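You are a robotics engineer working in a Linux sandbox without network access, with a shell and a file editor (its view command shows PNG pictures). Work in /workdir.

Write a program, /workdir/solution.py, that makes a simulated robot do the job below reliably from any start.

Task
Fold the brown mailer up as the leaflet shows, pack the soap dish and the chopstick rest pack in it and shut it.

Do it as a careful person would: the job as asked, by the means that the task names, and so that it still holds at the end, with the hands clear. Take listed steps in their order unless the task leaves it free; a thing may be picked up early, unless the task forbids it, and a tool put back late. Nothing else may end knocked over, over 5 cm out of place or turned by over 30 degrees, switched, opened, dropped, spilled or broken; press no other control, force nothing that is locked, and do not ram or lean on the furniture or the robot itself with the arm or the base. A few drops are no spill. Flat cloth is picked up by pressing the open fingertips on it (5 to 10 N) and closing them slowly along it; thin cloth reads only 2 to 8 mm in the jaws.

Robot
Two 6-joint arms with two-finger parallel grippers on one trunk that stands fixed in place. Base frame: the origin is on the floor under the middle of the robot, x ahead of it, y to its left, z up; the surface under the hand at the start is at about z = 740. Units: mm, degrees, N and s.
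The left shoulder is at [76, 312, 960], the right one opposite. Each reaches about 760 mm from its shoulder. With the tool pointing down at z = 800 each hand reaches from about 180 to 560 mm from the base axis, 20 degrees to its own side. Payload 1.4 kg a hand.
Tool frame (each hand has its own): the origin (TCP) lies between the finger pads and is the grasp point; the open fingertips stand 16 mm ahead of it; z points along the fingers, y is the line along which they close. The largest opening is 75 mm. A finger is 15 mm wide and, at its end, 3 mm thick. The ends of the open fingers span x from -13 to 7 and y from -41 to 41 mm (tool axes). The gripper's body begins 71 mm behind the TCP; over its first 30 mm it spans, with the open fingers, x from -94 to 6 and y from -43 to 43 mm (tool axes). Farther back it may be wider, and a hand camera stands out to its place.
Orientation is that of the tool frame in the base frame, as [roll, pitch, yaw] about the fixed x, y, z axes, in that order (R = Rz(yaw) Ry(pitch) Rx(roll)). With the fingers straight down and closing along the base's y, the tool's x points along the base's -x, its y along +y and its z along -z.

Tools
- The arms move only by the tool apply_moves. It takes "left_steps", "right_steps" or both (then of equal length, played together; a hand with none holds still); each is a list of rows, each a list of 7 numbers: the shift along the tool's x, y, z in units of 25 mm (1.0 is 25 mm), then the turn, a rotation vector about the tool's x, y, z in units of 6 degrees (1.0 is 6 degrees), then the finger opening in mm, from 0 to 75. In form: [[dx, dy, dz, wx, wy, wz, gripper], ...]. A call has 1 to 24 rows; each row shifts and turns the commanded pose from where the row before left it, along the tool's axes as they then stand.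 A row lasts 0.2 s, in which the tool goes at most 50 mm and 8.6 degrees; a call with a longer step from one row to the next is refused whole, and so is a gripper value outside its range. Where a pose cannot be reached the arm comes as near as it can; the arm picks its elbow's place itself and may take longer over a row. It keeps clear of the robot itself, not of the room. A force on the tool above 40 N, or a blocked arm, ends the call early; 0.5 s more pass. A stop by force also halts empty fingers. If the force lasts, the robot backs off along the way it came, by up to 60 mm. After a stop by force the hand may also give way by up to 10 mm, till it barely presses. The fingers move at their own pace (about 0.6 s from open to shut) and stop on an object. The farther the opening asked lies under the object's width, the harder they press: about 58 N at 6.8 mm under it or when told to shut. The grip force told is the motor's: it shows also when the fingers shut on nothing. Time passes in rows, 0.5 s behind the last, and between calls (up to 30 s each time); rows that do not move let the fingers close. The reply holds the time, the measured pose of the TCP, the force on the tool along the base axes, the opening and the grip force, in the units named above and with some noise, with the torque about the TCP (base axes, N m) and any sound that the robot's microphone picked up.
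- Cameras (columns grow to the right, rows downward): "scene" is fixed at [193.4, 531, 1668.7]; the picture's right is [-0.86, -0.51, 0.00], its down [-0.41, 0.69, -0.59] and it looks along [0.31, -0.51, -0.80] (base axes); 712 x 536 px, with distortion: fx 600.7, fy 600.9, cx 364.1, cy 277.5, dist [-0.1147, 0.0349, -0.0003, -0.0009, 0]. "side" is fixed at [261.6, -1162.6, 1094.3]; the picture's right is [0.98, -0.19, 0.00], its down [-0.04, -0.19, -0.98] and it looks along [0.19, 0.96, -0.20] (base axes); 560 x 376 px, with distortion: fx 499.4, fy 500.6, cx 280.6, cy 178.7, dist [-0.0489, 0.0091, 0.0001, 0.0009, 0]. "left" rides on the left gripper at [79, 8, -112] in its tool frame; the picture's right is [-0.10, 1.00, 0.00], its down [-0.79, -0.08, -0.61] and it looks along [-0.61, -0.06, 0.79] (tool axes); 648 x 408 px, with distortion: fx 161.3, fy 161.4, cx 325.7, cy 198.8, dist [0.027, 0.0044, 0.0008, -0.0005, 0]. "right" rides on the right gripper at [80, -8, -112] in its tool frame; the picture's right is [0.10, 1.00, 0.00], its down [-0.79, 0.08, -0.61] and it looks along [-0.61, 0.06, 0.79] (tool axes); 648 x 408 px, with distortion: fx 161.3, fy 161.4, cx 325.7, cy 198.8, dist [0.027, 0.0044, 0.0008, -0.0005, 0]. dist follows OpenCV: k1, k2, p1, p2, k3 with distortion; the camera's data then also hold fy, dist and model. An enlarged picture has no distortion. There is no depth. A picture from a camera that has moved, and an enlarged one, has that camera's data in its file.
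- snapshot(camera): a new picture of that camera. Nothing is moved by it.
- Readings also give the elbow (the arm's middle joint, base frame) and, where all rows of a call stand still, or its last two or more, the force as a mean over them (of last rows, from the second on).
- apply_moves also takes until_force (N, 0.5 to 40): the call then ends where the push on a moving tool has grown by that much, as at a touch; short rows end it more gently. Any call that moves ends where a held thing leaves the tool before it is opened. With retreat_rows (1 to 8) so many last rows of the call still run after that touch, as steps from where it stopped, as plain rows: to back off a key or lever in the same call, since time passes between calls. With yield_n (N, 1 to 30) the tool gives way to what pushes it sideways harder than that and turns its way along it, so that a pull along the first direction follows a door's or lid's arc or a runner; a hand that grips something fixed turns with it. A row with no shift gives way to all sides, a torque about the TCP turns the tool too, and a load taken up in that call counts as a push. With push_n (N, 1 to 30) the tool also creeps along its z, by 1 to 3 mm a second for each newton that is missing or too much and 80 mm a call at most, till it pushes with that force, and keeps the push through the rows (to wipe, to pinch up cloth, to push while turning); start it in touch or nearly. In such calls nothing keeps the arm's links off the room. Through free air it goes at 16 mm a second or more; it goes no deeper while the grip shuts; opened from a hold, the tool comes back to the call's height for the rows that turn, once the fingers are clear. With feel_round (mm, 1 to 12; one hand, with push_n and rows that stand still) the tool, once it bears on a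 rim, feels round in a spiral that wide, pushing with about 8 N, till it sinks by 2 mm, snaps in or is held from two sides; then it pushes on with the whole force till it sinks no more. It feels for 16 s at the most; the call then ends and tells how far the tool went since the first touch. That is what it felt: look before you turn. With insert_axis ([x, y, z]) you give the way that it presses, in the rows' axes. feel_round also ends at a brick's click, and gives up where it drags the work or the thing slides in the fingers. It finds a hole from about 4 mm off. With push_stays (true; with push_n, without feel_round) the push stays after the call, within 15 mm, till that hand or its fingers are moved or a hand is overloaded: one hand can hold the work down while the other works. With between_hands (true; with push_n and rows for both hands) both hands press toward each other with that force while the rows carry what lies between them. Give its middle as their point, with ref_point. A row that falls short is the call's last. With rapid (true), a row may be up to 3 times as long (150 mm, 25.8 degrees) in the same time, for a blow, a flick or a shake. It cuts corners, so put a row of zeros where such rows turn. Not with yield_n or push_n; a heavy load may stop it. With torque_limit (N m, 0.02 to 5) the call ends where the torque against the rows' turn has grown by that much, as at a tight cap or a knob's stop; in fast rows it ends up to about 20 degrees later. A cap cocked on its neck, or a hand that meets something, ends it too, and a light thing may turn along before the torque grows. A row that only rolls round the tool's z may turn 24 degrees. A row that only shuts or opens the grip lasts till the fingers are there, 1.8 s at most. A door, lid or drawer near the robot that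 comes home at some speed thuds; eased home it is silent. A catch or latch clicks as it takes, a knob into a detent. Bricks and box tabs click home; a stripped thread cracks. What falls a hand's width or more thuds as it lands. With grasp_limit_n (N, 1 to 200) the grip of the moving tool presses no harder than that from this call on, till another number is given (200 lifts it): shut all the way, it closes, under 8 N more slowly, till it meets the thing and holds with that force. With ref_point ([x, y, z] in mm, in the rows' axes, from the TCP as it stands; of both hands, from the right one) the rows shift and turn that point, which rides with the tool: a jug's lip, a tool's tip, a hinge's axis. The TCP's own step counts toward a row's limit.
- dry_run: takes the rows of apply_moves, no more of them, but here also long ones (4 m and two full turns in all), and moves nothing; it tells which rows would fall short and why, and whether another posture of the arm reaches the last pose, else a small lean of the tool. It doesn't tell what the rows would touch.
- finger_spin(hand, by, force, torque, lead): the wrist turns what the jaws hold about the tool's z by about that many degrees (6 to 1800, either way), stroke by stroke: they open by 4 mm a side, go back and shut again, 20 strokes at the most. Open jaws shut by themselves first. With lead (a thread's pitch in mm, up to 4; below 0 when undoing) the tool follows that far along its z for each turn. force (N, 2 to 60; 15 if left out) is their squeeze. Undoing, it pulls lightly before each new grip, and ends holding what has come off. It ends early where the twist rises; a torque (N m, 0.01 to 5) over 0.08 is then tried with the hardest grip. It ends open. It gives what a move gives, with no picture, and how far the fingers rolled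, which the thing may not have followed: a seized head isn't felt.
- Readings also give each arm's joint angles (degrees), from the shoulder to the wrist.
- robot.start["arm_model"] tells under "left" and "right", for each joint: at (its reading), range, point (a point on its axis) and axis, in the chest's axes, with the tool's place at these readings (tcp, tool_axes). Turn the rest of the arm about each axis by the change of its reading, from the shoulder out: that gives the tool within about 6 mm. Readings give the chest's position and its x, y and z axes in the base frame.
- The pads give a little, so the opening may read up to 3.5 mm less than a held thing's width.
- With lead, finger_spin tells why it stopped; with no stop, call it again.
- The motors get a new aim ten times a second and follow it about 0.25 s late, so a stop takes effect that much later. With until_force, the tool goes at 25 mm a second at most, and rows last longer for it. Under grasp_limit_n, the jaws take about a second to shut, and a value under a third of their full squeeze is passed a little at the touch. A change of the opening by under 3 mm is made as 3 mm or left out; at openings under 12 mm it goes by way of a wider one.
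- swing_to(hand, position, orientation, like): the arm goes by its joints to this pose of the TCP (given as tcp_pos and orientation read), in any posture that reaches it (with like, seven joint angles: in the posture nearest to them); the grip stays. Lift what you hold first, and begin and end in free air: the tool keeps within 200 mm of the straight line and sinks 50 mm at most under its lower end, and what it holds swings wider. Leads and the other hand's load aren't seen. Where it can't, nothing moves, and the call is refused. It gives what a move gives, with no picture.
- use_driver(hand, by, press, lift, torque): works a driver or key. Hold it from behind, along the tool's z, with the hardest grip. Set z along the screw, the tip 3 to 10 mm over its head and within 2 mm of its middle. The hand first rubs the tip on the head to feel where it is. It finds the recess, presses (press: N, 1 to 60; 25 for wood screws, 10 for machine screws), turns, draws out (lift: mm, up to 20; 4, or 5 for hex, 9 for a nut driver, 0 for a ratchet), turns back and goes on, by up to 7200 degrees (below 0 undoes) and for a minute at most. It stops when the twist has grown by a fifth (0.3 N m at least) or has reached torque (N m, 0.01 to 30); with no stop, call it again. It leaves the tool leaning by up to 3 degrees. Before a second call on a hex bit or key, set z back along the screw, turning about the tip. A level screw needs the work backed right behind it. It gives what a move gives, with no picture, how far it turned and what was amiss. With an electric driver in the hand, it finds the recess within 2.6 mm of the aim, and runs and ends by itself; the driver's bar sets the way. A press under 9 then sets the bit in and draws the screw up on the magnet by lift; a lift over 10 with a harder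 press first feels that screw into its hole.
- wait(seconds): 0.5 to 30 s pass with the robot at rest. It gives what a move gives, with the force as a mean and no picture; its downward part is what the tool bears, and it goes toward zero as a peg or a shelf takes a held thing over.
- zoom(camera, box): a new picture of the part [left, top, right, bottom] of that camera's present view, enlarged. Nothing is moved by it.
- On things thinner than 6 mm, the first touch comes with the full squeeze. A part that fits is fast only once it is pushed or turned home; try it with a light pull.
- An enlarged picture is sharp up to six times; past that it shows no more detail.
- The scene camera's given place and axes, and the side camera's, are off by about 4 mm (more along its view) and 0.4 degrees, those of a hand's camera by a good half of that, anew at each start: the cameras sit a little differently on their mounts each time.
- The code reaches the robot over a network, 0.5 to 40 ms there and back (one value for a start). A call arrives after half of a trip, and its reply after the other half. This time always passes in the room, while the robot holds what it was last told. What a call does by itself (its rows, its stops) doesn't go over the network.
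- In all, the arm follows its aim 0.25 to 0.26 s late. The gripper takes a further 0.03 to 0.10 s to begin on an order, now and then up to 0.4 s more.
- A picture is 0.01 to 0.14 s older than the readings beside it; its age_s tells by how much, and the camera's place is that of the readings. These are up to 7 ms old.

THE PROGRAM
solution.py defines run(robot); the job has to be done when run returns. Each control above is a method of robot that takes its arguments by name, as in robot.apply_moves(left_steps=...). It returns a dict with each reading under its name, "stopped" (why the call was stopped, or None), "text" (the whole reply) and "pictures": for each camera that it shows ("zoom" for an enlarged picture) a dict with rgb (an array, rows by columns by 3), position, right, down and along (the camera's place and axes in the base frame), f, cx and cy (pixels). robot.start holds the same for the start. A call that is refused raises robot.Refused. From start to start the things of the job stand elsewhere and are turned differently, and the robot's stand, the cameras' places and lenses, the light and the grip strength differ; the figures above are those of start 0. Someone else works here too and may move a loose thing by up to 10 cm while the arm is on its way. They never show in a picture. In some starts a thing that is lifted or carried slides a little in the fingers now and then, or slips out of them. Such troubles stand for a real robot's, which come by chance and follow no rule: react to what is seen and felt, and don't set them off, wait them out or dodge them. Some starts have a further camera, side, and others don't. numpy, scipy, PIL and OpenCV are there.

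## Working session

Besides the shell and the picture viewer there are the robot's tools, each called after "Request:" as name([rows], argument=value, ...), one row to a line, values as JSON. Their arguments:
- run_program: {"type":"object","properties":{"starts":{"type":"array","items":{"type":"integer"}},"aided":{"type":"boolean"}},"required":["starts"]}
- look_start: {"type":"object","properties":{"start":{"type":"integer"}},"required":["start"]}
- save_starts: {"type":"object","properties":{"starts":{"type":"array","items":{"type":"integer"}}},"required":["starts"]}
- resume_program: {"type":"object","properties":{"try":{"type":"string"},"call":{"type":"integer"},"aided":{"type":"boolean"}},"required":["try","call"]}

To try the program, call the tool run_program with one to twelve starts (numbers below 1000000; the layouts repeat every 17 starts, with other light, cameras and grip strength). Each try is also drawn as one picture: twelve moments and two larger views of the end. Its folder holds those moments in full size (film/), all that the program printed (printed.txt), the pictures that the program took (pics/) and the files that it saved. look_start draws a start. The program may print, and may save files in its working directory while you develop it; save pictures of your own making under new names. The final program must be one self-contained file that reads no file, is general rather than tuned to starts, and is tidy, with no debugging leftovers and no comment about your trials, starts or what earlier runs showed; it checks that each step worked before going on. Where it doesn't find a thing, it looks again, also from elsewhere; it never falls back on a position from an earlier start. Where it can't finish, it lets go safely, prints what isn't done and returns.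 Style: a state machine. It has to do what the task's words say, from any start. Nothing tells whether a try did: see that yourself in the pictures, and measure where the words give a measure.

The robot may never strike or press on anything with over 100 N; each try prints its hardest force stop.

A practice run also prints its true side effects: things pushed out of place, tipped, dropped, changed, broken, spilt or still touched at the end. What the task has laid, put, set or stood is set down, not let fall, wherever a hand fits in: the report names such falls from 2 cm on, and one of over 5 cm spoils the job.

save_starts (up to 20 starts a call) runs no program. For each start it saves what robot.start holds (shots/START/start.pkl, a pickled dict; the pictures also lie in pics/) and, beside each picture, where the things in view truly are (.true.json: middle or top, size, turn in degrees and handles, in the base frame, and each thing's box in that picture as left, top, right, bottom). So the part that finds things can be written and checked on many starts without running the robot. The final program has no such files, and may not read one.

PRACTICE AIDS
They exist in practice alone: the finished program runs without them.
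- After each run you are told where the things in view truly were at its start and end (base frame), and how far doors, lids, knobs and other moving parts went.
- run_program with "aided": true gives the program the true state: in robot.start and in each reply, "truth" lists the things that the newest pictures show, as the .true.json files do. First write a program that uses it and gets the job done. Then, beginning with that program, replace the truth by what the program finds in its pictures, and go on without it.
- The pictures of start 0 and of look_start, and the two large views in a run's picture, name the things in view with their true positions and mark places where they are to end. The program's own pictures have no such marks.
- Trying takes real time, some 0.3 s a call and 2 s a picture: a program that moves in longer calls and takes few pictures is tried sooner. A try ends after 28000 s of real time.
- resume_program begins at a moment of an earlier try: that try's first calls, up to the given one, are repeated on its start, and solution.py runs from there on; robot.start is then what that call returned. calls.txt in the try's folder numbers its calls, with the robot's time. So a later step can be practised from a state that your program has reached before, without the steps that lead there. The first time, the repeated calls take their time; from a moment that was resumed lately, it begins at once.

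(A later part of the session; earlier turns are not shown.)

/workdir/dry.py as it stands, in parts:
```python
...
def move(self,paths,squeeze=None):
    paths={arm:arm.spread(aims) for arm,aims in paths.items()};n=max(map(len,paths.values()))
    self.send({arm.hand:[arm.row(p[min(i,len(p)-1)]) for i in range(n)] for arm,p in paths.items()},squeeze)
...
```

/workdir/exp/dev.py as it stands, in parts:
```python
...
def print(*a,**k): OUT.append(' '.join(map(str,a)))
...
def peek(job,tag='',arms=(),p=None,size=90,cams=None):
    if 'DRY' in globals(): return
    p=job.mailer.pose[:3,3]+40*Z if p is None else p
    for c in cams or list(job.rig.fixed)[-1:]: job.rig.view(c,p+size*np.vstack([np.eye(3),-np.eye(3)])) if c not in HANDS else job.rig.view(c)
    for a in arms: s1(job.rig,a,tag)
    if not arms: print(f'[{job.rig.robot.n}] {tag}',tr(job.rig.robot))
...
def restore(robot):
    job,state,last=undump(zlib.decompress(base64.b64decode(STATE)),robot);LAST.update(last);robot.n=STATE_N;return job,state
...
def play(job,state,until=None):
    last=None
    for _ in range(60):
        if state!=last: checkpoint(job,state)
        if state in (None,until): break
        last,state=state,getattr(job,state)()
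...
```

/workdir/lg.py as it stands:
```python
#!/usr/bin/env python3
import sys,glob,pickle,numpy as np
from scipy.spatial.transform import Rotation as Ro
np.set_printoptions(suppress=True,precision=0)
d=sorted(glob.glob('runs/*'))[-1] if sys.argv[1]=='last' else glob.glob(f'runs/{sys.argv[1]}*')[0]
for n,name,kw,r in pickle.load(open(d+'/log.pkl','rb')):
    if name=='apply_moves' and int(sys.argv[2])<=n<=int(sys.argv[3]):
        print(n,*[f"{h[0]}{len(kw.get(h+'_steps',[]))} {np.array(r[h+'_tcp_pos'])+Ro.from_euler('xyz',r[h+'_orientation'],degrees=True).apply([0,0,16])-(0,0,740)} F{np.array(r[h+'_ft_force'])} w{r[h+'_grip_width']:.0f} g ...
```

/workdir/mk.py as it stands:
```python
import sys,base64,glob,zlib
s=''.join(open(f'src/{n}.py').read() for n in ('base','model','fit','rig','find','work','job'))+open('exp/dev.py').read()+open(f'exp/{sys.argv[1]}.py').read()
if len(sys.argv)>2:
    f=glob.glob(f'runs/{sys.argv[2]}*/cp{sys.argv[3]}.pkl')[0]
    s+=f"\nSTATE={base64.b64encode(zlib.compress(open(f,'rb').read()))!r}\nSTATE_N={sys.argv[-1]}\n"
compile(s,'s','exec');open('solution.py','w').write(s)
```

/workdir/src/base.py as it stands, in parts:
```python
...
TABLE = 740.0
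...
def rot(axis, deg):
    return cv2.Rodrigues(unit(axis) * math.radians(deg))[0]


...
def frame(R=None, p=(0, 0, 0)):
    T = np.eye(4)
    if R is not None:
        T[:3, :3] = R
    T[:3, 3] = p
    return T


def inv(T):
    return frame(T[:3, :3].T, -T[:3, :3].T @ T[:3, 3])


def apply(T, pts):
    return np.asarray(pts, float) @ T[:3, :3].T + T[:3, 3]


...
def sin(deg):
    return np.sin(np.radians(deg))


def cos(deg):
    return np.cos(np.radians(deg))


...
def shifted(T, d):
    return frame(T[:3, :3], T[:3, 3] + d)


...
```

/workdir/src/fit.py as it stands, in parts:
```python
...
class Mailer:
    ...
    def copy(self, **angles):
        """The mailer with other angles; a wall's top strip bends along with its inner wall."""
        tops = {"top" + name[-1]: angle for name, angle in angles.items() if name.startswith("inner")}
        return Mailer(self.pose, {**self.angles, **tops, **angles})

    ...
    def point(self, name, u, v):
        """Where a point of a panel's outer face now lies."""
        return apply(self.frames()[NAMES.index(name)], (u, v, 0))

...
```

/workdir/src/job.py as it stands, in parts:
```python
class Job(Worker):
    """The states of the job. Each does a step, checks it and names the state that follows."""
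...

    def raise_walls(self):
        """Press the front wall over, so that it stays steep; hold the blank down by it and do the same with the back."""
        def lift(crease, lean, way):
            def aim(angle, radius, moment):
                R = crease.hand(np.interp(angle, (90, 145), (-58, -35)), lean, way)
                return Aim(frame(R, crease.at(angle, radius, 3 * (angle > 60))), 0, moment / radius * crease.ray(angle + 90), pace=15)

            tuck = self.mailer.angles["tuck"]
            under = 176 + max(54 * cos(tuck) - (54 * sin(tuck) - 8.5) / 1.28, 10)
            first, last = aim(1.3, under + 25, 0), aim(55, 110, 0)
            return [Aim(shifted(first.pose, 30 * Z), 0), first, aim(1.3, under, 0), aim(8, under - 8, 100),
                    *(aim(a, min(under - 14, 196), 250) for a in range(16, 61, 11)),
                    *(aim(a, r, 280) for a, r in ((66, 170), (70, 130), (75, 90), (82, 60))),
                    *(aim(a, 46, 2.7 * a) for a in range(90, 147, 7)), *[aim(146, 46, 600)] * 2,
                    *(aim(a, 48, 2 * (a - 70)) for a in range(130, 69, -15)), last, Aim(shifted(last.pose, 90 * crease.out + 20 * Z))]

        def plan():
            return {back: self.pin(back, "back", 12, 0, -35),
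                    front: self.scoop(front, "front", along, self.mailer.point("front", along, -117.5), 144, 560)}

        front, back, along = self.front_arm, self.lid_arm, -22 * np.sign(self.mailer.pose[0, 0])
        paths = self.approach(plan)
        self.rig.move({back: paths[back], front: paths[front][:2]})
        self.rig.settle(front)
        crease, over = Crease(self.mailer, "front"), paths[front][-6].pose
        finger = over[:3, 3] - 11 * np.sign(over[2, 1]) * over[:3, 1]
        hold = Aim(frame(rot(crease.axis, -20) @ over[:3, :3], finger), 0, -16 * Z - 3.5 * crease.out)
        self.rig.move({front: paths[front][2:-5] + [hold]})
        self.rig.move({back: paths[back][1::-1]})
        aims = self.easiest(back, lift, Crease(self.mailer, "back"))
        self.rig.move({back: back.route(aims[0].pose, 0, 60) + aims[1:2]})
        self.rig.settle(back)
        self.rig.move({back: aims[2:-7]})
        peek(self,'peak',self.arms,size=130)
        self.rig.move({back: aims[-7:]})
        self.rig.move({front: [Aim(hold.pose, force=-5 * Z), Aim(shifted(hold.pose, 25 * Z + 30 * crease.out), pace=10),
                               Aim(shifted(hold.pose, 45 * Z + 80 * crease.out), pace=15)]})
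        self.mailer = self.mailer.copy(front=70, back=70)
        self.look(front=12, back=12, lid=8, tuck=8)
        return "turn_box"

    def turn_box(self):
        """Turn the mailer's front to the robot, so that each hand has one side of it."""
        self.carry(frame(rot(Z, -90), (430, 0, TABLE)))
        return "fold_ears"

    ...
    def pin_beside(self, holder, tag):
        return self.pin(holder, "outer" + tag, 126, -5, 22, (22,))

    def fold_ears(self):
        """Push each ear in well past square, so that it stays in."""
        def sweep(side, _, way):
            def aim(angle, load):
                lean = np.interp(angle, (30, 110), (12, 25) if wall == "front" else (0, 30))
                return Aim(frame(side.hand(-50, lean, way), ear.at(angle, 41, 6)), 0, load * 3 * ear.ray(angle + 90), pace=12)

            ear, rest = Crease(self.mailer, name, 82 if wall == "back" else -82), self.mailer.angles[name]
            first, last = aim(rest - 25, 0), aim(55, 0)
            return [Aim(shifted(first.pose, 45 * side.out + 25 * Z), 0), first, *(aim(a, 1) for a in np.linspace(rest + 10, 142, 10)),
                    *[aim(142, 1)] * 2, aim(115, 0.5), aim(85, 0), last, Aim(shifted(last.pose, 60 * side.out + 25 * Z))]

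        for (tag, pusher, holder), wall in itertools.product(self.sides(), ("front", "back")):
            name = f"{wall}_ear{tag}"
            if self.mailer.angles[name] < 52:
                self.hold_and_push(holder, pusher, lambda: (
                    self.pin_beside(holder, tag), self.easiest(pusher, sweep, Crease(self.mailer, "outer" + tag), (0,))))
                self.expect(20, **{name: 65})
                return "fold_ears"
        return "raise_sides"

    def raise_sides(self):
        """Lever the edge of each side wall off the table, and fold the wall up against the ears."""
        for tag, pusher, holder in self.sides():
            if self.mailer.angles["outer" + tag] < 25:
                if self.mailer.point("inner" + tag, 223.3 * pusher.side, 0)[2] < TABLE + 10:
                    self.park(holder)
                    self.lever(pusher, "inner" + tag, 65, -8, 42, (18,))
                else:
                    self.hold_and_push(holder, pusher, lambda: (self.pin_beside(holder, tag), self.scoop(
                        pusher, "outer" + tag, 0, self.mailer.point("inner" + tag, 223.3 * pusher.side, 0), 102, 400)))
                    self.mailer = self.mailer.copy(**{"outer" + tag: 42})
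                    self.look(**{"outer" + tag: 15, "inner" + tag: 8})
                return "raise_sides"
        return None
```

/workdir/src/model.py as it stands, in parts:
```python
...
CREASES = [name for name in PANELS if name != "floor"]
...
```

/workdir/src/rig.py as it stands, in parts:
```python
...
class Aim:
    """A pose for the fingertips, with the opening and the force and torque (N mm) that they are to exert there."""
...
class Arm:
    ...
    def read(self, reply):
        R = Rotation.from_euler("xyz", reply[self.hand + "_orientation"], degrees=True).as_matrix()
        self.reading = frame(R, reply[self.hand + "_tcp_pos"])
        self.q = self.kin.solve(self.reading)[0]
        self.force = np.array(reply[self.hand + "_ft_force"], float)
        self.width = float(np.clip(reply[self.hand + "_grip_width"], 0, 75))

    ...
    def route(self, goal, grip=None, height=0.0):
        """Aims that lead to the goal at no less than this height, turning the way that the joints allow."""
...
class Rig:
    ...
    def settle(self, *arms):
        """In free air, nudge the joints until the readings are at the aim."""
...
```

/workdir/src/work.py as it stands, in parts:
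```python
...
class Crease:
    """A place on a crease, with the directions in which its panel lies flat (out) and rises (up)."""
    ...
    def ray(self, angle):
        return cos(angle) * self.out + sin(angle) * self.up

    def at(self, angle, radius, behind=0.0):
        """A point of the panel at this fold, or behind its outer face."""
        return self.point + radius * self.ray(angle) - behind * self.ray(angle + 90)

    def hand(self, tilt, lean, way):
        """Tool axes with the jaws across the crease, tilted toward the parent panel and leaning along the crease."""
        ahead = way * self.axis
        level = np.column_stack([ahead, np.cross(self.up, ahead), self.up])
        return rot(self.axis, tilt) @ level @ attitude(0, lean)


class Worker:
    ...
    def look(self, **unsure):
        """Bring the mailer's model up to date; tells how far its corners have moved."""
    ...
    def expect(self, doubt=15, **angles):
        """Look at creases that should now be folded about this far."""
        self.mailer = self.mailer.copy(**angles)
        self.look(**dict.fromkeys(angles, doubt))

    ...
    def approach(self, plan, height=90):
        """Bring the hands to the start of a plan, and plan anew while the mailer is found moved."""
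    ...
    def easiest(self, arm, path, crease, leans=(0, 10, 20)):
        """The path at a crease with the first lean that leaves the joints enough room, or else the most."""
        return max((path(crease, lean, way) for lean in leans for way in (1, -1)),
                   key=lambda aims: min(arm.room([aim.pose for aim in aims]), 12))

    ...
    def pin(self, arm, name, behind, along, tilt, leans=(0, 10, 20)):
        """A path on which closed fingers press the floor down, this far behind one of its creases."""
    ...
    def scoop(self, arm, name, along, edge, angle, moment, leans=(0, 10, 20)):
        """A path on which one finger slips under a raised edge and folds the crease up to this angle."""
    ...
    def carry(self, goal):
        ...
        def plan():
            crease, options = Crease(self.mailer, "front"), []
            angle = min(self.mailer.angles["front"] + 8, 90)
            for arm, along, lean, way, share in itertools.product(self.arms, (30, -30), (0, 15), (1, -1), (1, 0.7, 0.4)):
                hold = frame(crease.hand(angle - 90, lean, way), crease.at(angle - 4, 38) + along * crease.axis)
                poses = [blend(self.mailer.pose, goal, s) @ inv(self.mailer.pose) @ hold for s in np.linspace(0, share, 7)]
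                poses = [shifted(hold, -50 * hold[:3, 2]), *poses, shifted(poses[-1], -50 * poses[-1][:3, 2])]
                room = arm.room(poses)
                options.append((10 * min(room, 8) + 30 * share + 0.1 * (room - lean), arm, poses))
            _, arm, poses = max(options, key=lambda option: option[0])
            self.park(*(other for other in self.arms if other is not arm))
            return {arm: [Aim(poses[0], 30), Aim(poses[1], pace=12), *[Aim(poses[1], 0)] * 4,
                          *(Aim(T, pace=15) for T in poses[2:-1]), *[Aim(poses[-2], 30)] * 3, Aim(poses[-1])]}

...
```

View /workdir/pics/m.png

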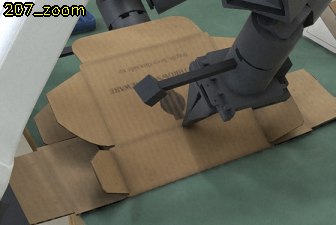

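```bash
cd /workdir
python3 - <<'E'
s=open('src/job.py').read()
a=s.index('    def raise_walls');b=s.index('    def turn_box')
s=s[:a]+'''    def raise_walls(self):
        """Press the front wall flat, so that it stays upright; hold the blank down by it and do the same with the back."""
        def lift(crease, lean, way):
            def aim(angle, radius, moment):
                R = crease.hand(np.interp(angle, (90, 145), (-58, -35)), lean, way)
                return Aim(frame(R, crease.at(angle, radius, 3 * (angle > 60))), 0, moment / radius * crease.ray(angle + 90), pace=15)

            tuck = self.mailer.angles["tuck"]
            under = 176 + max(54 * cos(tuck) - (54 * sin(tuck) - 8.5) / 1.28, 10)
            first, last = aim(1.3, under + 25, 0), aim(60, 100, 0)
            return [Aim(shifted(first.pose, 30 * Z), 0), first, aim(1.3, under, 0), aim(8, under - 8, 100),
                    *(aim(a, min(under - 14, 196), 250) for a in range(16, 61, 11)),
                    *(aim(a, r, 280) for a, r in ((66, 170), (70, 130), (75, 90), (82, 60))),
                    *(aim(a, 46, np.interp(a, (90, 135, 160), (250, 380, 1000))) for a in range(90, 171, 8)), *[aim(170, 46, 1000)] * 3,
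                    *(aim(a, 46, 3 * (a - 85)) for a in range(160, 84, -15)), last, Aim(shifted(last.pose, 90 * crease.out + 20 * Z))]

        def plan():
            return {back: self.pin(back, "back", 48, -along, -40),
                    front: self.scoop(front, "front", along, self.mailer.point("front", along, -117.5), 138, 420)}

        def flat(angle, force):
            return Aim(frame(R, crease.at(angle, 46, 4) + 2.5 * crease.out), 0, -force * Z - 3.5 * crease.out, pace=6)

        front, back, along = self.front_arm, self.lid_arm, -33 * np.sign(self.mailer.pose[0, 0])
        paths = self.approach(plan)
        self.rig.move({back: paths[back], front: paths[front][:2]})
        self.rig.settle(front)
        crease = Crease(self.mailer, "front", along)
        R = rot(crease.axis, -20) @ paths[front][-6].pose[:3, :3]
        self.rig.move({front: paths[front][2:-5]})
        peek(self,'138',[front],size=130)
        self.rig.move({front: [flat(140, 16)]})
        self.rig.move({back: paths[back][1::-1]})
        peek(self,'140',[front],size=130)
        self.rig.move({front: [flat(155, 20), *[flat(170, 22)] * 3]})
        peek(self,'170',[front],size=130)
        aims = self.easiest(back, lift, Crease(self.mailer, "back", -along))
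        self.rig.move({back: back.route(aims[0].pose, 0, 60) + aims[1:2]})
        self.rig.settle(back)
        self.rig.move({back: aims[2:-8]})
        peek(self,'peak',self.arms,size=130)
        self.rig.move({back: aims[-8:]})
        self.rig.move({front: [*(flat(a, (a - 90) / 10) for a in (160, 140, 120)), Aim(frame(R, crease.at(90, 46, 4)), pace=10),
                               Aim(frame(R, crease.at(50, 80)), pace=15)]})
        self.mailer = self.mailer.copy(front=84, back=84, lid=-10, **{name: -35 for name in CREASES if "ear" in name})
        self.look(front=10, back=10, lid=10, tuck=8, **{name: 18 for name in CREASES if "ear" in name})
        return "turn_box"

'''+s[b:]
open('src/job.py','w').write(s)
E
cat > exp/all.py <<'E'
def main(robot):
    job,state=restore(robot) if 'STATE' in globals() else (Job(robot),'survey')
    play(job,FROM or state,UNTIL)
E
python3 - <<'E'
s=open('/workdir/mk.py').read()
s=s.replace("compile(s,","import os;s+=f\"FROM,UNTIL={os.environ.get('FROM')!r},{os.environ.get('UNTIL')!r}\\n\"\ncompile(s,")
open('/workdir/mk.py','w').write(s)
E
UNTIL=turn_box python3 mk.py all; python3 dry.py; UNTIL=fold_ears python3 mk.py all 031 167
```

```text
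dry done 96 s
```

Request:
resume_program(try="031_start12", call=167, aided=true)

```text
start 12: the program ran to its end; ended at 249 s after 60 calls; force stops 0; side effects: none; picture: runs/032_start12/film.png
truly, at the start (base frame, mm): brown mailer middle [384.0, -7.0, 741.0], turned -128.0 degrees; soap dish middle [530.0, 313.0, 749.0], turned 112.0 degrees; brown mailer inside top [387.0, -9.0, 743.0], turned -128.0 degrees; chopstick rest pack middle [433.0, -319.0, 748.0], turned 134.0 degrees; brown mailer right back ear middle [379.0, -155.0, 741.0], turned to 0.0 degrees (shut 90.0, open 0.0); brown mailer right outer wall middle [306.0, -109.0, 741.0], turned to -0.0 degrees (shut 90.0, open 0.0); brown mailer right wall top middle [285.0, -135.0, 741.0], turned to 0.0 degrees (shut 90.0, open 0.0); brown mailer right inner wall middle [265.0, -161.0, 741.0], turned to 0.0 degrees (shut 90.0, open 0.0); brown mailer right lid wing middle [456.0, -200.0, 741.0], turned to 0.0 degrees (shut 90.0, open 0.0); brown mailer back wall middle [453.0, -60.0, 741.0], turned to -0.0 degrees (shut 90.0, open 0.0); brown mailer right front ear middle [242.0, -50.0, 741.0], turned to -0.0 degrees (shut 90.0, open 0.0); brown mailer lid middle [521.0, -113.0, 741.0], turned to -0.0 degrees (shut 90.0, open 0.0); brown mailer front wall middle [315.0, 46.0, 741.0], turned to 0.0 degrees (shut 90.0, open 0.0); brown mailer tuck flap middle [587.0, -163.0, 741.0], turned to -0.0 degrees (shut 90.0, open 0.0); brown mailer left back ear middle [526.0, 36.0, 741.0], turned to 0.0 degrees (shut 90.0, open 0.0); brown mailer left lid wing middle [589.0, -27.0, 741.0], turned to 0.0 degrees (shut 90.0, open 0.0)
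truly, at the end (base frame, mm): brown mailer middle [428.0, 0.0, 741.0], turned -93.0 degrees; soap dish middle [381.0, 459.0, 749.0], turned 180.0 degrees; brown mailer inside top [432.0, 0.0, 743.0], turned -93.0 degrees; chopstick rest pack middle [380.0, -464.0, 748.0], turned 180.0 degrees; brown mailer front wall middle [370.0, 3.0, 771.0], turned to 89.5 degrees (shut 90.0, open 0.0); brown mailer left front ear middle [365.0, 121.0, 770.0], turned to -23.4 degrees (shut 90.0, open 0.0); brown mailer lid middle [505.0, -3.0, 856.0], turned to 0.7 degrees (shut 90.0, open 0.0); brown mailer back wall middle [490.0, -3.0, 771.0], turned to 80.0 degrees (shut 90.0, open 0.0); brown mailer left outer wall middle [434.0, 129.0, 742.0], turned to 0.0 degrees (shut 90.0, open 0.0); brown mailer left lid wing middle [510.0, 106.0, 857.0], turned to 0.1 degrees (shut 90.0, open 0.0); brown mailer right front ear middle [355.0, -115.0, 770.0], turned to -23.4 degrees (shut 90.0, open 0.0); brown mailer tuck flap middle [507.0, -3.0, 937.0], turned to 23.3 degrees (shut 90.0, open 0.0); brown mailer left back ear middle [502.0, 117.0, 769.0], turned to -14.8 degrees (shut 90.0, open 0.0); brown mailer left wall top middle [435.0, 162.0, 742.0], turned to 0.0 degrees (shut 90.0, open 0.0); brown mailer right lid wing middle [500.0, -112.0, 857.0], turned to 0.1 degrees (shut 90.0, open 0.0); brown mailer right outer wall middle [422.0, -128.0, 742.0], turned to 0.0 degrees (shut 90.0, open 0.0)
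truly, parts that move: brown mailer right back ear turns from 90 (shut) to 0 (open) degrees: 0 at the start, -30.8 to 0.1 on the way, -14.8 at the end; brown mailer right outer wall turns from 90 (shut) to 0 (open) degrees: -0 at the start, -0.1 to 0.2 on the way, 0 at the end; brown mailer right wall top turns from 90 (shut) to 0 (open) degrees: 0 at the start, 0 to 0 on the way, 0 at the end; brown mailer right inner wall turns from 90 (shut) to 0 (open) degrees: 0 at the start, 0 to 0 on the way, 0 at the end; brown mailer right lid wing turns from 90 (shut) to 0 (open) degrees: 0 at the start, 0 to 0.1 on the way, 0.1 at the end; brown mailer back wall turns from 90 (shut) to 0 (open) degrees: -0 at the start, -0 to 150.1 on the way, 80 at the end; brown mailer right front ear turns from 90 (shut) to 0 (open) degrees: -0 at the start, -46.8 to -0 on the way, -23.4 at the end; brown mailer lid turns from 90 (shut) to 0 (open) degrees: -0 at the start, -11.1 to 8.8 on the way, 0.7 at the end
real 108 == fold_ears cp227 t249
```

```bash
cd /workdir && ./p
```

```text
runs/032_start12
== raise_walls cp167 t0
[175] 138 l e[-1.8 -1.5 -0.2] F[-1. 3. 5.] w22 box 394,41,-176 front=136 feL=-3 feR=-3
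[178] 140 l e[-3.8 -1.8 -7.4] F[1. 0. 9.] w0 box 394,41,-176 front=140 feL=-8 feR=-8
[180] 170 l e[-3.3 -1.1 8.7] F[-0. 4. 18.] w0 box 395,32,-177 front=146 feL=-20 feR=-20
[187] peak l e[-2.9 -2.9 5.5] F[-1. 2. 16.] w0 box 395,32,-177 back=150 front=151 beL=-31 feL=-38 lid=-11 beR=-31 feR=-38 tuck=24
[187] peak r e[-5. -2.8 16.7] F[-1. -10. 26.] w0 box 395,32,-177
[193] q0.92 box 393,24,-176 back=82 front=91 beL=-15 feL=-23 lid=-0 beR=-15 feR=-23
== turn_box cp193 t208
[199] q0.09 box 342,142,177 back=105 lid=2 BAD back:82/105 pose[393. 33.5]-176
[204] q0.56 box 342,142,177 BAD back:83/105
[210] q0.90 box 343,144,178 back=84
[216] q0.89 box 401,46,-119 back=81 front=88
[227] q0.92 box 428,0,-93
== fold_ears cp227 t249
```

```bash
cd /workdir && python3 - <<'E'
s=open('src/job.py').read()
s=s.replace("        peek(self,'138',[front],size=130)\n","").replace("        peek(self,'140',[front],size=130)\n","").replace("        peek(self,'170',[front],size=130)\n","")
s=s.replace("""        self.rig.move({front: paths[front][2:-5]})
        self.rig.move({front: [flat(140, 16)]})
""","""        self.rig.move({front: paths[front][2:-5] + [flat(140, 16)]})
""")
s=s.replace("        self.rig.move({back: aims[-8:]})\n","        self.rig.robot.wait(seconds=10);peek(self,'peak2',size=130)\n        self.rig.move({back: aims[-8:]});peek(self,'rel',size=130)\n")
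s=s.replace("front=84, back=84, lid=-10, **{name: -35","front=86, back=84, **{name: -20").replace("lid=10, tuck=8, **{name: 18","lid=6, tuck=8, **{name: 12")
open('src/job.py','w').write(s)
s=open('src/work.py').read()
s=s.replace("""            for arm, along, lean, way, share in itertools.product(self.arms, (30""","""            before = [arm for arm in self.arms if apply(inv(self.mailer.pose) @ arm.kin.chest, arm.kin.base)[1] < -150]
            for arm, along, lean, way, share in itertools.product(before or self.arms, (30""")
open('src/work.py','w').write(s)
E
python3 mk.py all 031 167
```

```text
(no output)
```

Request:
resume_program(try="031_start12", call=167, aided=true)

```text
start 12: the program ran to its end; ended at 309 s after 98 calls; force stops 0; side effects: none; picture: runs/033_start12/film.png
truly, at the start (base frame, mm): brown mailer middle [384.0, -7.0, 741.0], turned -128.0 degrees; soap dish middle [530.0, 313.0, 749.0], turned 112.0 degrees; brown mailer inside top [387.0, -9.0, 743.0], turned -128.0 degrees; chopstick rest pack middle [433.0, -319.0, 748.0], turned 134.0 degrees; brown mailer right back ear middle [379.0, -155.0, 741.0], turned to 0.0 degrees (shut 90.0, open 0.0); brown mailer right outer wall middle [306.0, -109.0, 741.0], turned to -0.0 degrees (shut 90.0, open 0.0); brown mailer right wall top middle [285.0, -135.0, 741.0], turned to 0.0 degrees (shut 90.0, open 0.0); brown mailer right inner wall middle [265.0, -161.0, 741.0], turned to 0.0 degrees (shut 90.0, open 0.0); brown mailer right lid wing middle [456.0, -200.0, 741.0], turned to 0.0 degrees (shut 90.0, open 0.0); brown mailer back wall middle [453.0, -60.0, 741.0], turned to -0.0 degrees (shut 90.0, open 0.0); brown mailer right front ear middle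 [242.0, -50.0, 741.0], turned to -0.0 degrees (shut 90.0, open 0.0); brown mailer lid middle [521.0, -113.0, 741.0], turned to -0.0 degrees (shut 90.0, open 0.0); brown mailer front wall middle [315.0, 46.0, 741.0], turned to 0.0 degrees (shut 90.0, open 0.0); brown mailer tuck flap middle [587.0, -163.0, 741.0], turned to -0.0 degrees (shut 90.0, open 0.0); brown mailer left back ear middle [526.0, 36.0, 741.0], turned to 0.0 degrees (shut 90.0, open 0.0); brown mailer left lid wing middle [589.0, -27.0, 741.0], turned to 0.0 degrees (shut 90.0, open 0.0)
truly, at the end (base frame, mm): brown mailer middle [437.0, -4.0, 741.0], turned -92.0 degrees; soap dish middle [381.0, 459.0, 749.0], turned 180.0 degrees; brown mailer inside top [441.0, -4.0, 743.0], turned -92.0 degrees; chopstick rest pack middle [380.0, -464.0, 748.0], turned 180.0 degrees; brown mailer front wall middle [374.0, -2.0, 771.0], turned to 79.3 degrees (shut 90.0, open 0.0); brown mailer left inner wall middle [444.0, 190.0, 742.0], turned to -0.0 degrees (shut 90.0, open 0.0); brown mailer right front ear middle [395.0, -103.0, 774.0], turned to 77.7 degrees (shut 90.0, open 0.0); brown mailer back wall middle [500.0, -6.0, 771.0], turned to 79.6 degrees (shut 90.0, open 0.0); brown mailer left wall top middle [443.0, 158.0, 742.0], turned to -0.0 degrees (shut 90.0, open 0.0); brown mailer right back ear middle [472.0, -108.0, 774.0], turned to 73.8 degrees (shut 90.0, open 0.0); brown mailer left outer wall middle [442.0, 124.0, 742.0], turned to 0.2 degrees (shut 90.0, open 0.0); brown mailer left front ear middle [402.0, 98.0, 774.0], turned to 77.4 degrees (shut 90.0, open 0.0); brown mailer right outer wall middle [432.0, -133.0, 742.0], turned to 0.0 degrees (shut 90.0, open 0.0); brown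 mailer lid middle [522.0, -7.0, 854.0], turned to -7.3 degrees (shut 90.0, open 0.0); brown mailer right wall top middle [431.0, -166.0, 742.0], turned to -0.0 degrees (shut 90.0, open 0.0); brown mailer right lid wing middle [519.0, -116.0, 854.0], turned to -1.4 degrees (shut 90.0, open 0.0)
truly, parts that move: brown mailer right back ear turns from 90 (shut) to 0 (open) degrees: 0 at the start, -58.3 to 130.1 on the way, 73.8 at the end; brown mailer right outer wall turns from 90 (shut) to 0 (open) degrees: -0 at the start, -0 to 0.2 on the way, 0 at the end; brown mailer right wall top turns from 90 (shut) to 0 (open) degrees: 0 at the start, 0 to 0 on the way, -0 at the end; brown mailer right inner wall turns from 90 (shut) to 0 (open) degrees: 0 at the start, 0 to 0 on the way, -0 at the end; brown mailer right lid wing turns from 90 (shut) to 0 (open) degrees: 0 at the start, -2.5 to 0.1 on the way, -1.4 at the end; brown mailer back wall turns from 90 (shut) to 0 (open) degrees: -0 at the start, -0 to 156.1 on the way, 79.6 at the end; brown mailer right front ear turns from 90 (shut) to 0 (open) degrees: -0 at the start, -42.6 to 140.2 on the way, 77.7 at the end; brown mailer lid turns from 90 (shut) to 0 (open) degrees: -0 at the start, -19.7 to 7.3 on the way, -7.3 at the end
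real 202 EXC Trouble('the left hand cannot reach [538. 154. 788.]') [('play', 1422), ('fold_ears', 1332), ('h
```

```bash
cd /workdir && ./p
```

```text
runs/033_start12
== raise_walls cp167 t0
[185] peak l e[-3.4 -3.2 6.4] F[1. 3. 15.] w0 box 395,30,-177 back=150 front=150 beL=-30 feL=-34 lid=-11 beR=-30 feR=-34 tuck=23
[185] peak r e[-5. -4.5 16.8] F[-0. -10. 26.] w0 box 395,30,-177
[187] peak2 box 395,30,-177 back=156 beL=-58 feL=-37 wingL=-2 lid=-20 beR=-58 feR=-37 wingR=-2 tuck=20
[189] rel box 395,30,-177 back=93 front=152 feL=-43 lid=-7 beR=-32 feR=-43
[194] q0.95 box 393,23,-176 front=91 beL=-32 feL=-21 feR=-21
== turn_box cp194 t219
[206] q0.86 box 417,9,-117 back=90
[217] q0.91 box 430,-4,-92 front=88
== fold_ears cp217 t251
[233] q0.88 box 434,-1,-92 front=79 feR=78 BAD feR:82/78
[249] q0.74 box 434,-1,-92 back=80 beR=74 BAD back:88/80
[254] q0.73 box 434,-1,-92 BAD back:87/80
[265] q0.69 box 437,-4,-92 feL=77 BAD back:86/80
EXC Trouble('the left hand cannot reach [538. 154. 788.]') [('play', 1422), ('fold_ears', 1332), ('hold_and_push', 1161), ('approach', 998), ('move', 711)]
```

```bash
cd /workdir
python3 - <<'E'
s=open('src/job.py').read()
s=s.replace('(12, 25) if wall == "front" else (0, 30))','(8, 10) if wall == "front" else (12, 38))')
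s=s.replace("np.linspace(rest + 10, 142, 10)","np.linspace(rest + 10, 128, 10)").replace("*[aim(142, 1)] * 2, aim(115, 0.5), aim(85, 0)","*[aim(128, 1)] * 4, aim(105, 0.5), aim(80, 0)")
s=s.replace("                self.expect(20, **{name: 65})\n","                self.mailer = self.mailer.copy(**{name: 68})\n                self.look(**{name: 20, wall: 4})\n")
s=s.replace("        peek(self,'peak',self.arms,size=130)\n","").replace(";peek(self,'peak2',size=130)","").replace(";peek(self,'rel',size=130)","")
s=s.replace("front=86, back=84, **{name: -20","front=90, back=90, lid=-6, **{name: -25").replace("(430, 0, TABLE)","(415, 0, TABLE)")
s=s.replace("65, -8, 42, (18,))","65, -8, 42, (25,))").replace("126, -5, 22, (22,))","126, -10, 22, (25,))").replace("0), 102, 400)))","0), 102, 400, (15,))))")
open('src/job.py','w').write(s)
E
python3 mk.py all; PANEL='lid tuck wingL wingR front back' python3 dry.py
```

```text
panel(0.0, 'cam', 'tuck', 'left') carry:1190<turn_box:1306
panel(0.0, 'h8', 'tuck', 'left') approach:998<carry:1188<turn_box:1306
panel(0.0, 'h8', 'tuck', 'left') approach:998<hold_and_push:1161<fold_ears:1331
panel(2.4, 'h8', 'front', 'left') hold_and_push:1162<fold_ears:1331
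panel(2.3, 'h2', 'wingR', 'right') hold_and_push:1164<fold_ears:1331
panel(2.4, 'h8', 'front', 'left') hold_and_push:1165<fold_ears:1331
panel(2.4, 'h8', 'front', 'left') hold_and_push:1162<fold_ears:1331
panel(2.4, 'h8', 'front', 'left') hold_and_push:1165<fold_ears:1331
panel(0.0, 'h3', 'tuck', 'right') approach:998<hold_and_push:1161<fold_ears:1331
panel(2.4, 'h8', 'front', 'right') hold_and_push:1162<fold_ears:1331
panel(2.4, 'h6', 'wingL', 'left') hold_and_push:1164<fold_ears:1331
panel(2.4, 'h8', 'front', 'right') hold_and_push:1165<fold_ears:1331
panel(2.4, 'h8', 'front', 'right') hold_and_push:1162<fold_ears:1331
panel(2.4, 'h8', 'front', 'right') hold_and_push:1165<fold_ears:1331
panel(3.7, 'h3', 'tuck', 'right') approach:998<lever:1123<raise_sides:1344
panel(1.9, 'h8', 'front', 'right') lever:1128<raise_sides:1344
panel(2.4, 'h8', 'front', 'left') hold_and_push:1162<raise_sides:1346
panel(2.4, 'h8', 'front', 'left') hold_and_push:1165<raise_sides:1346
panel(3.8, 'h7', 'tuck', 'left') approach:998<lever:1123<raise_sides:1344
panel(1.8, 'h8', 'front', 'left') lever:1128<raise_sides:1344
panel(2.4, 'h8', 'front', 'right') hold_and_push:1162<raise_sides:1346
panel(2.4, 'h8', 'front', 'right') hold_and_push:1165<raise_sides:1346
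dry done 250 s
```

```bash
cd /workdir && python3 - <<'E'
s=open('src/job.py').read()
a=s.index('    def raise_walls');b=s.index('    def turn_box')
s=s[:a]+'''    def raise_walls(self):
        """Press the front wall flat, hold the blank down by it and press the back wall flat too, so that both stay upright."""
        def lift(crease, lean, way):
            def aim(angle, radius, moment):
                R = crease.hand(np.interp(angle, (90, 145), (-58, -35)), lean, way)
                return Aim(frame(R, crease.at(angle, radius, 3 * (angle > 60))), 0, moment / radius * crease.ray(angle + 90), pace=15)

            tuck = self.mailer.angles["tuck"]
            under = 176 + max(54 * cos(tuck) - (54 * sin(tuck) - 8.5) / 1.28, 10)
            first = aim(1.3, under + 25, 0)
            return [Aim(shifted(first.pose, 30 * Z), 0), first, aim(1.3, under, 0), aim(8, under - 8, 100),
                    *(aim(a, min(under - 14, 196), 250) for a in range(16, 61, 11)),
                    *(aim(a, r, 280) for a, r in ((66, 170), (70, 130), (75, 90), (82, 60))),
                    *(aim(a, 46, np.interp(a, (90, 135, 160), (250, 380, 1000))) for a in range(90, 171, 8))]

        def plan():
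            return {back: self.pin(back, "back", 48, -along, -40),
                    front: self.scoop(front, "front", along, self.mailer.point("front", along, -117.5), 138, 420)}

        def lean_on(arm, angle, force, tilt):
            crease = creases[arm]
            return Aim(frame(rot(crease.axis, tilt) @ axes[arm], crease.at(angle, 46, 4) + 2.5 * crease.out), 0,
                       -force * (Z + 0.18 * crease.out), pace=8)

        front, back, along = self.front_arm, self.lid_arm, -33 * np.sign(self.mailer.pose[0, 0])
        paths = self.approach(plan)
        creases = {front: Crease(self.mailer, "front", along), back: Crease(self.mailer, "back", -along)}
        lifting = self.easiest(back, lift, creases[back])
        axes = {front: paths[front][-6].pose[:3, :3], back: lifting[-1].pose[:3, :3]}
        self.rig.move({back: paths[back], front: paths[front][:2]})
        self.rig.settle(front)
        self.rig.move({front: paths[front][2:-5] + [lean_on(front, 140, 16, -20)]})
        self.rig.move({back: paths[back][1::-1] + back.route(lifting[0].pose, 0, 60) + lifting[1:2]})
        self.rig.move({front: [lean_on(front, 155, 20, -20), lean_on(front, 170, 22, -20)]})
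        self.rig.settle(back)
        self.rig.move({back: lifting[2:]})
        self.rig.robot.wait(seconds=10)
        self.rig.move({back: [lean_on(back, 160, 19, -20)]})
        self.rig.move({front: [lean_on(front, 160, 14, 10)] * 10})
        peek(self,'lid',self.arms,size=130)
        self.rig.move({front: [lean_on(front, 160, 14, -20)]})
        for arm in (back, front):
            away = frame(rot(creases[arm].axis, -20) @ axes[arm], creases[arm].at(30, 110))
            self.rig.move({arm: [*(lean_on(arm, a, (a - 90) / 8, -20) for a in (150, 130, 110, 90)), Aim(away, pace=15)]})
        self.mailer = self.mailer.copy(front=90, back=90, lid=-25, **{name: -25 for name in CREASES if "ear" in name})
        self.look(front=10, back=10, lid=10, tuck=8, **{name: 12 for name in CREASES if "ear" in name})
        return "turn_box"

'''+s[b:]
s=s.replace("self.rig.move({back: paths[back][1::-1] + back.route(lifting[0].pose, 0, 60) + lifting[1:2]})","self.rig.move({back: paths[back][1::-1]})\n        self.rig.move({back: back.route(lifting[0].pose, 0, 60) + lifting[1:2]})")
s=s.replace("65, -8, 42, (25,))","65, -4, 42, (20,))").replace("126, -10, 22, (25,))","126, -4, 22, (20,))").replace("(12, 38))","(12, 30))")
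open('src/job.py','w').write(s)
E
python3 mk.py all; PANEL='lid tuck wingL wingR front back' python3 dry.py;  python3 mk.py all 031 167
```

```text
panel(1.0, 'h3', 'lid', 'right') lever:1128<raise_sides:1349
panel(1.1, 'h6', 'lid', 'left') lever:1128<raise_sides:1349
dry done 256 s
```

```bash
cd /workdir && sed -i 's/65, -4, 42, (20,))/65, -6, 42, (26,))/' src/job.py; python3 mk.py all 031 167
```

```text
(no output)
```

Request:
resume_program(try="031_start12", call=167, aided=true)

```text
start 12: the program ran to its end; ended at 363 s after 145 calls; force stops 0; side effects: post box right inner is still touched; post box right front ear is still touched; post box right back ear is still touched; picture: runs/034_start12/film.png
truly, at the start (base frame, mm): brown mailer middle [384.0, -7.0, 741.0], turned -128.0 degrees; soap dish middle [530.0, 313.0, 749.0], turned 112.0 degrees; brown mailer inside top [387.0, -9.0, 743.0], turned -128.0 degrees; chopstick rest pack middle [433.0, -319.0, 748.0], turned 134.0 degrees; brown mailer right back ear middle [379.0, -155.0, 741.0], turned to 0.0 degrees (shut 90.0, open 0.0); brown mailer right outer wall middle [306.0, -109.0, 741.0], turned to -0.0 degrees (shut 90.0, open 0.0); brown mailer right wall top middle [285.0, -135.0, 741.0], turned to 0.0 degrees (shut 90.0, open 0.0); brown mailer right inner wall middle [265.0, -161.0, 741.0], turned to 0.0 degrees (shut 90.0, open 0.0); brown mailer right lid wing middle [456.0, -200.0, 741.0], turned to 0.0 degrees (shut 90.0, open 0.0); brown mailer back wall middle [453.0, -60.0, 741.0], turned to -0.0 degrees (shut 90.0, open 0.0); brown mailer right front ear middle [242.0, -50.0, 741.0], turned to -0.0 degrees (shut 90.0, open 0.0); brown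 mailer lid middle [521.0, -113.0, 741.0], turned to -0.0 degrees (shut 90.0, open 0.0); brown mailer front wall middle [315.0, 46.0, 741.0], turned to 0.0 degrees (shut 90.0, open 0.0); brown mailer tuck flap middle [587.0, -163.0, 741.0], turned to -0.0 degrees (shut 90.0, open 0.0); brown mailer left back ear middle [526.0, 36.0, 741.0], turned to 0.0 degrees (shut 90.0, open 0.0); brown mailer left lid wing middle [589.0, -27.0, 741.0], turned to 0.0 degrees (shut 90.0, open 0.0)
truly, at the end (base frame, mm): brown mailer middle [439.0, 6.0, 742.0], turned -83.0 degrees; soap dish middle [381.0, 459.0, 749.0], turned 180.0 degrees; brown mailer inside top [443.0, 6.0, 743.0], turned -83.0 degrees; chopstick rest pack middle [380.0, -464.0, 748.0], turned 180.0 degrees; brown mailer right inner wall middle [464.0, -186.0, 748.0], turned to 12.6 degrees (shut 90.0, open 0.0); brown mailer right wall top middle [460.0, -155.0, 742.0], turned to -0.6 degrees (shut 90.0, open 0.0); brown mailer right outer wall middle [456.0, -121.0, 742.0], turned to 0.1 degrees (shut 90.0, open 0.0); brown mailer right back ear middle [494.0, -93.0, 775.0], turned to 65.1 degrees (shut 90.0, open 0.0); brown mailer right front ear middle [417.0, -90.0, 772.0], turned to 95.8 degrees (shut 90.0, open 0.0); brown mailer right lid wing middle [556.0, -89.0, 847.0], turned to -1.4 degrees (shut 90.0, open 0.0); brown mailer front wall middle [380.0, -2.0, 771.0], turned to 85.7 degrees (shut 90.0, open 0.0); brown mailer back wall middle [504.0, 14.0, 771.0], turned to 76.1 degrees (shut 90.0, open 0.0); brown mailer lid middle [542.0, 19.0, 846.0], turned to -19.7 degrees (shut 90.0, open 0.0); brown mailer tuck flap middle [578.0, 24.0, 919.0], turned to 20.7 degrees (shut 90.0, open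 0.0); brown mailer left front ear middle [390.0, 106.0, 772.0], turned to 65.0 degrees (shut 90.0, open 0.0); brown mailer left back ear middle [468.0, 116.0, 775.0], turned to 66.1 degrees (shut 90.0, open 0.0)
truly, parts that move: brown mailer right back ear turns from 90 (shut) to 0 (open) degrees: 0 at the start, -58.9 to 128.8 on the way, 65.1 at the end; brown mailer right outer wall turns from 90 (shut) to 0 (open) degrees: -0 at the start, -0 to 0.2 on the way, 0.1 at the end; brown mailer right wall top turns from 90 (shut) to 0 (open) degrees: 0 at the start, -0.6 to 1 on the way, -0.6 at the end; brown mailer right inner wall turns from 90 (shut) to 0 (open) degrees: 0 at the start, 0 to 12.6 on the way, 12.6 at the end; brown mailer right lid wing turns from 90 (shut) to 0 (open) degrees: 0 at the start, -1.5 to 0.1 on the way, -1.4 at the end; brown mailer back wall turns from 90 (shut) to 0 (open) degrees: -0 at the start, -0 to 156.3 on the way, 76.1 at the end; brown mailer right front ear turns from 90 (shut) to 0 (open) degrees: -0 at the start, -34.6 to 95.9 on the way, 95.8 at the end; brown mailer lid turns from 90 (shut) to 0 (open) degrees: -0 at the start, -45.7 to 7.9 on the way, -19.7 at the end
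real 267 EXC Trouble('stopped in row 24 (right hand): the held thing left the tool; the commanded pose is now
```

```bash
cd /workdir && ./p
```

```text
runs/034_start12
== raise_walls cp167 t0
[186] lid l e[-2.6 -7. 0.4] F[-1. 2. 9.] w0 box 395,28,-177 back=156 front=149 beL=-57 feL=-33 lid=-46 beR=-58 feR=-33 tuck=21
[186] lid r e[-4.8 0.9 3.7] F[-1. -6. 18.] w0 box 395,28,-177
[193] q0.93 box 394,22,-176 back=90 front=90 beL=-32 feL=-18 lid=-20 beR=-32 feR=-18
== turn_box cp193 t223
[205] q0.89 box 406,8,-118 back=88
[216] q0.92 box 416,-2,-92
== fold_ears cp216 t254
[232] q0.36 box 435,4,-82 back=86 feR=17 BAD feR:55/17 pose[423.5 7. ]-86
[237] q0.92 box 435,4,-82
[253] q0.92 box 435,4,-82 front=85 feR=66
[269] q0.89 box 435,4,-82 back=80 beR=67 feR=60
[285] q0.87 box 439,2,-82 feL=65
[301] q0.88 box 439,3,-82 back=76 beL=66
== raise_sides cp301 t345
[307] q0.86 box 439,3,-82 BAD tuck:25/21
 ! 312 stopped in row 24 (right hand): the held thing left the tool; the commanded pose is now the measured one
EXC Trouble('stopped in row 24 (right hand): the held thing left the tool; the commanded pose is now the measured one') [('play', 1427), ('raise_sides', 1349), ('lever', 1128), ('move', 714), ('send', 704)]
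```

```bash
cd /workdir && ./lg.py last 217 249; python3 - <<'E'
import glob,cv2,re
from tools import sheet
fs=sorted(glob.glob('runs/034*/pics/*.png'))
print([f.split('/')[-1] for f in fs[-45:]][::4])
E
```

```text
217 l21 [412  25  36] F[ 0 -0  2] w0 g37 r21 [ 319 -161   49] F[-0 -0  1] w0 g40
222 l12 [410  31   1] F[-1  5 24] w0 g36 r12 [ 311 -119   24] F[-4 -5  6] w0 g40
223 l0 [411  30   2] F[-2  5 24] w0 g37 r1 [ 309 -119   23] F[-6 -7  8] w0 g40
224 l0 [411  30   2] F[-2  5 25] w0 g37 r1 [ 310 -120   23] F[ -8 -12  10] w0 g40
225 l0 [411  30   2] F[-2  4 24] w0 g37 r1 [ 312 -120   24] F[-10 -13  11] w0 g40
226 l0 [421  32   2] F[-2  5 23] w0 g36 r24 [ 399 -158   48] F[-1  2 -2] w0 g40
227 l0 [421  32   2] F[-1  6 24] w0 g37 r1 [ 399 -180   58] F[-3  1  1] w0 g40
228 l9 [417  26  40] F[-0  0 -2] w0 g37 r0 [ 399 -180   58] F[ 0  1 -1] w0 g40
238 l6 [427  32  35] F[-0  1  2] w0 g37 r6 [ 406 -177   52] F[ 0  0 -0] w0 g41
243 l12 [423  35   1] F[-4  4 26] w0 g37 r12 [ 402 -135   27] F[ 0 -0  1] w0 g40
244 l0 [424  34   1] F[-2  3 23] w0 g37 r1 [ 397 -135   24] F[0 0 0] w0 g40
245 l0 [424  34   1] F[-2  3 23] w0 g37 r1 [ 394 -136   24] F[-0 -1  1] w0 g40
246 l0 [424  34   1] F[-2  3 24] w0 g37 r1 [ 391 -135   25] F[-2  0 -0] w0 g40
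247 l0 [424  34   1] F[-3  4 24] w0 g37 r24 [ 448 -156   50] F[-3  1  0] w0 g39
248 l0 [424  34   1] F[-2  3 23] w0 g37 r1 [ 450 -174   57] F[-1  0 -1] w0 g40
249 l9 [431  31  40] F[-1 -0 -3] w0 g37 r0 [ 449 -175   57] F[-0  1  1] w0 g40
['264_zoom.png', '268_scene.png', '272_right.png', '277_right.png', '289_right.png', '294_right.png', '306_right.png', '311_right.png', '323_right.png', '328_right.png', '340_right.png', '346_right.png']
```

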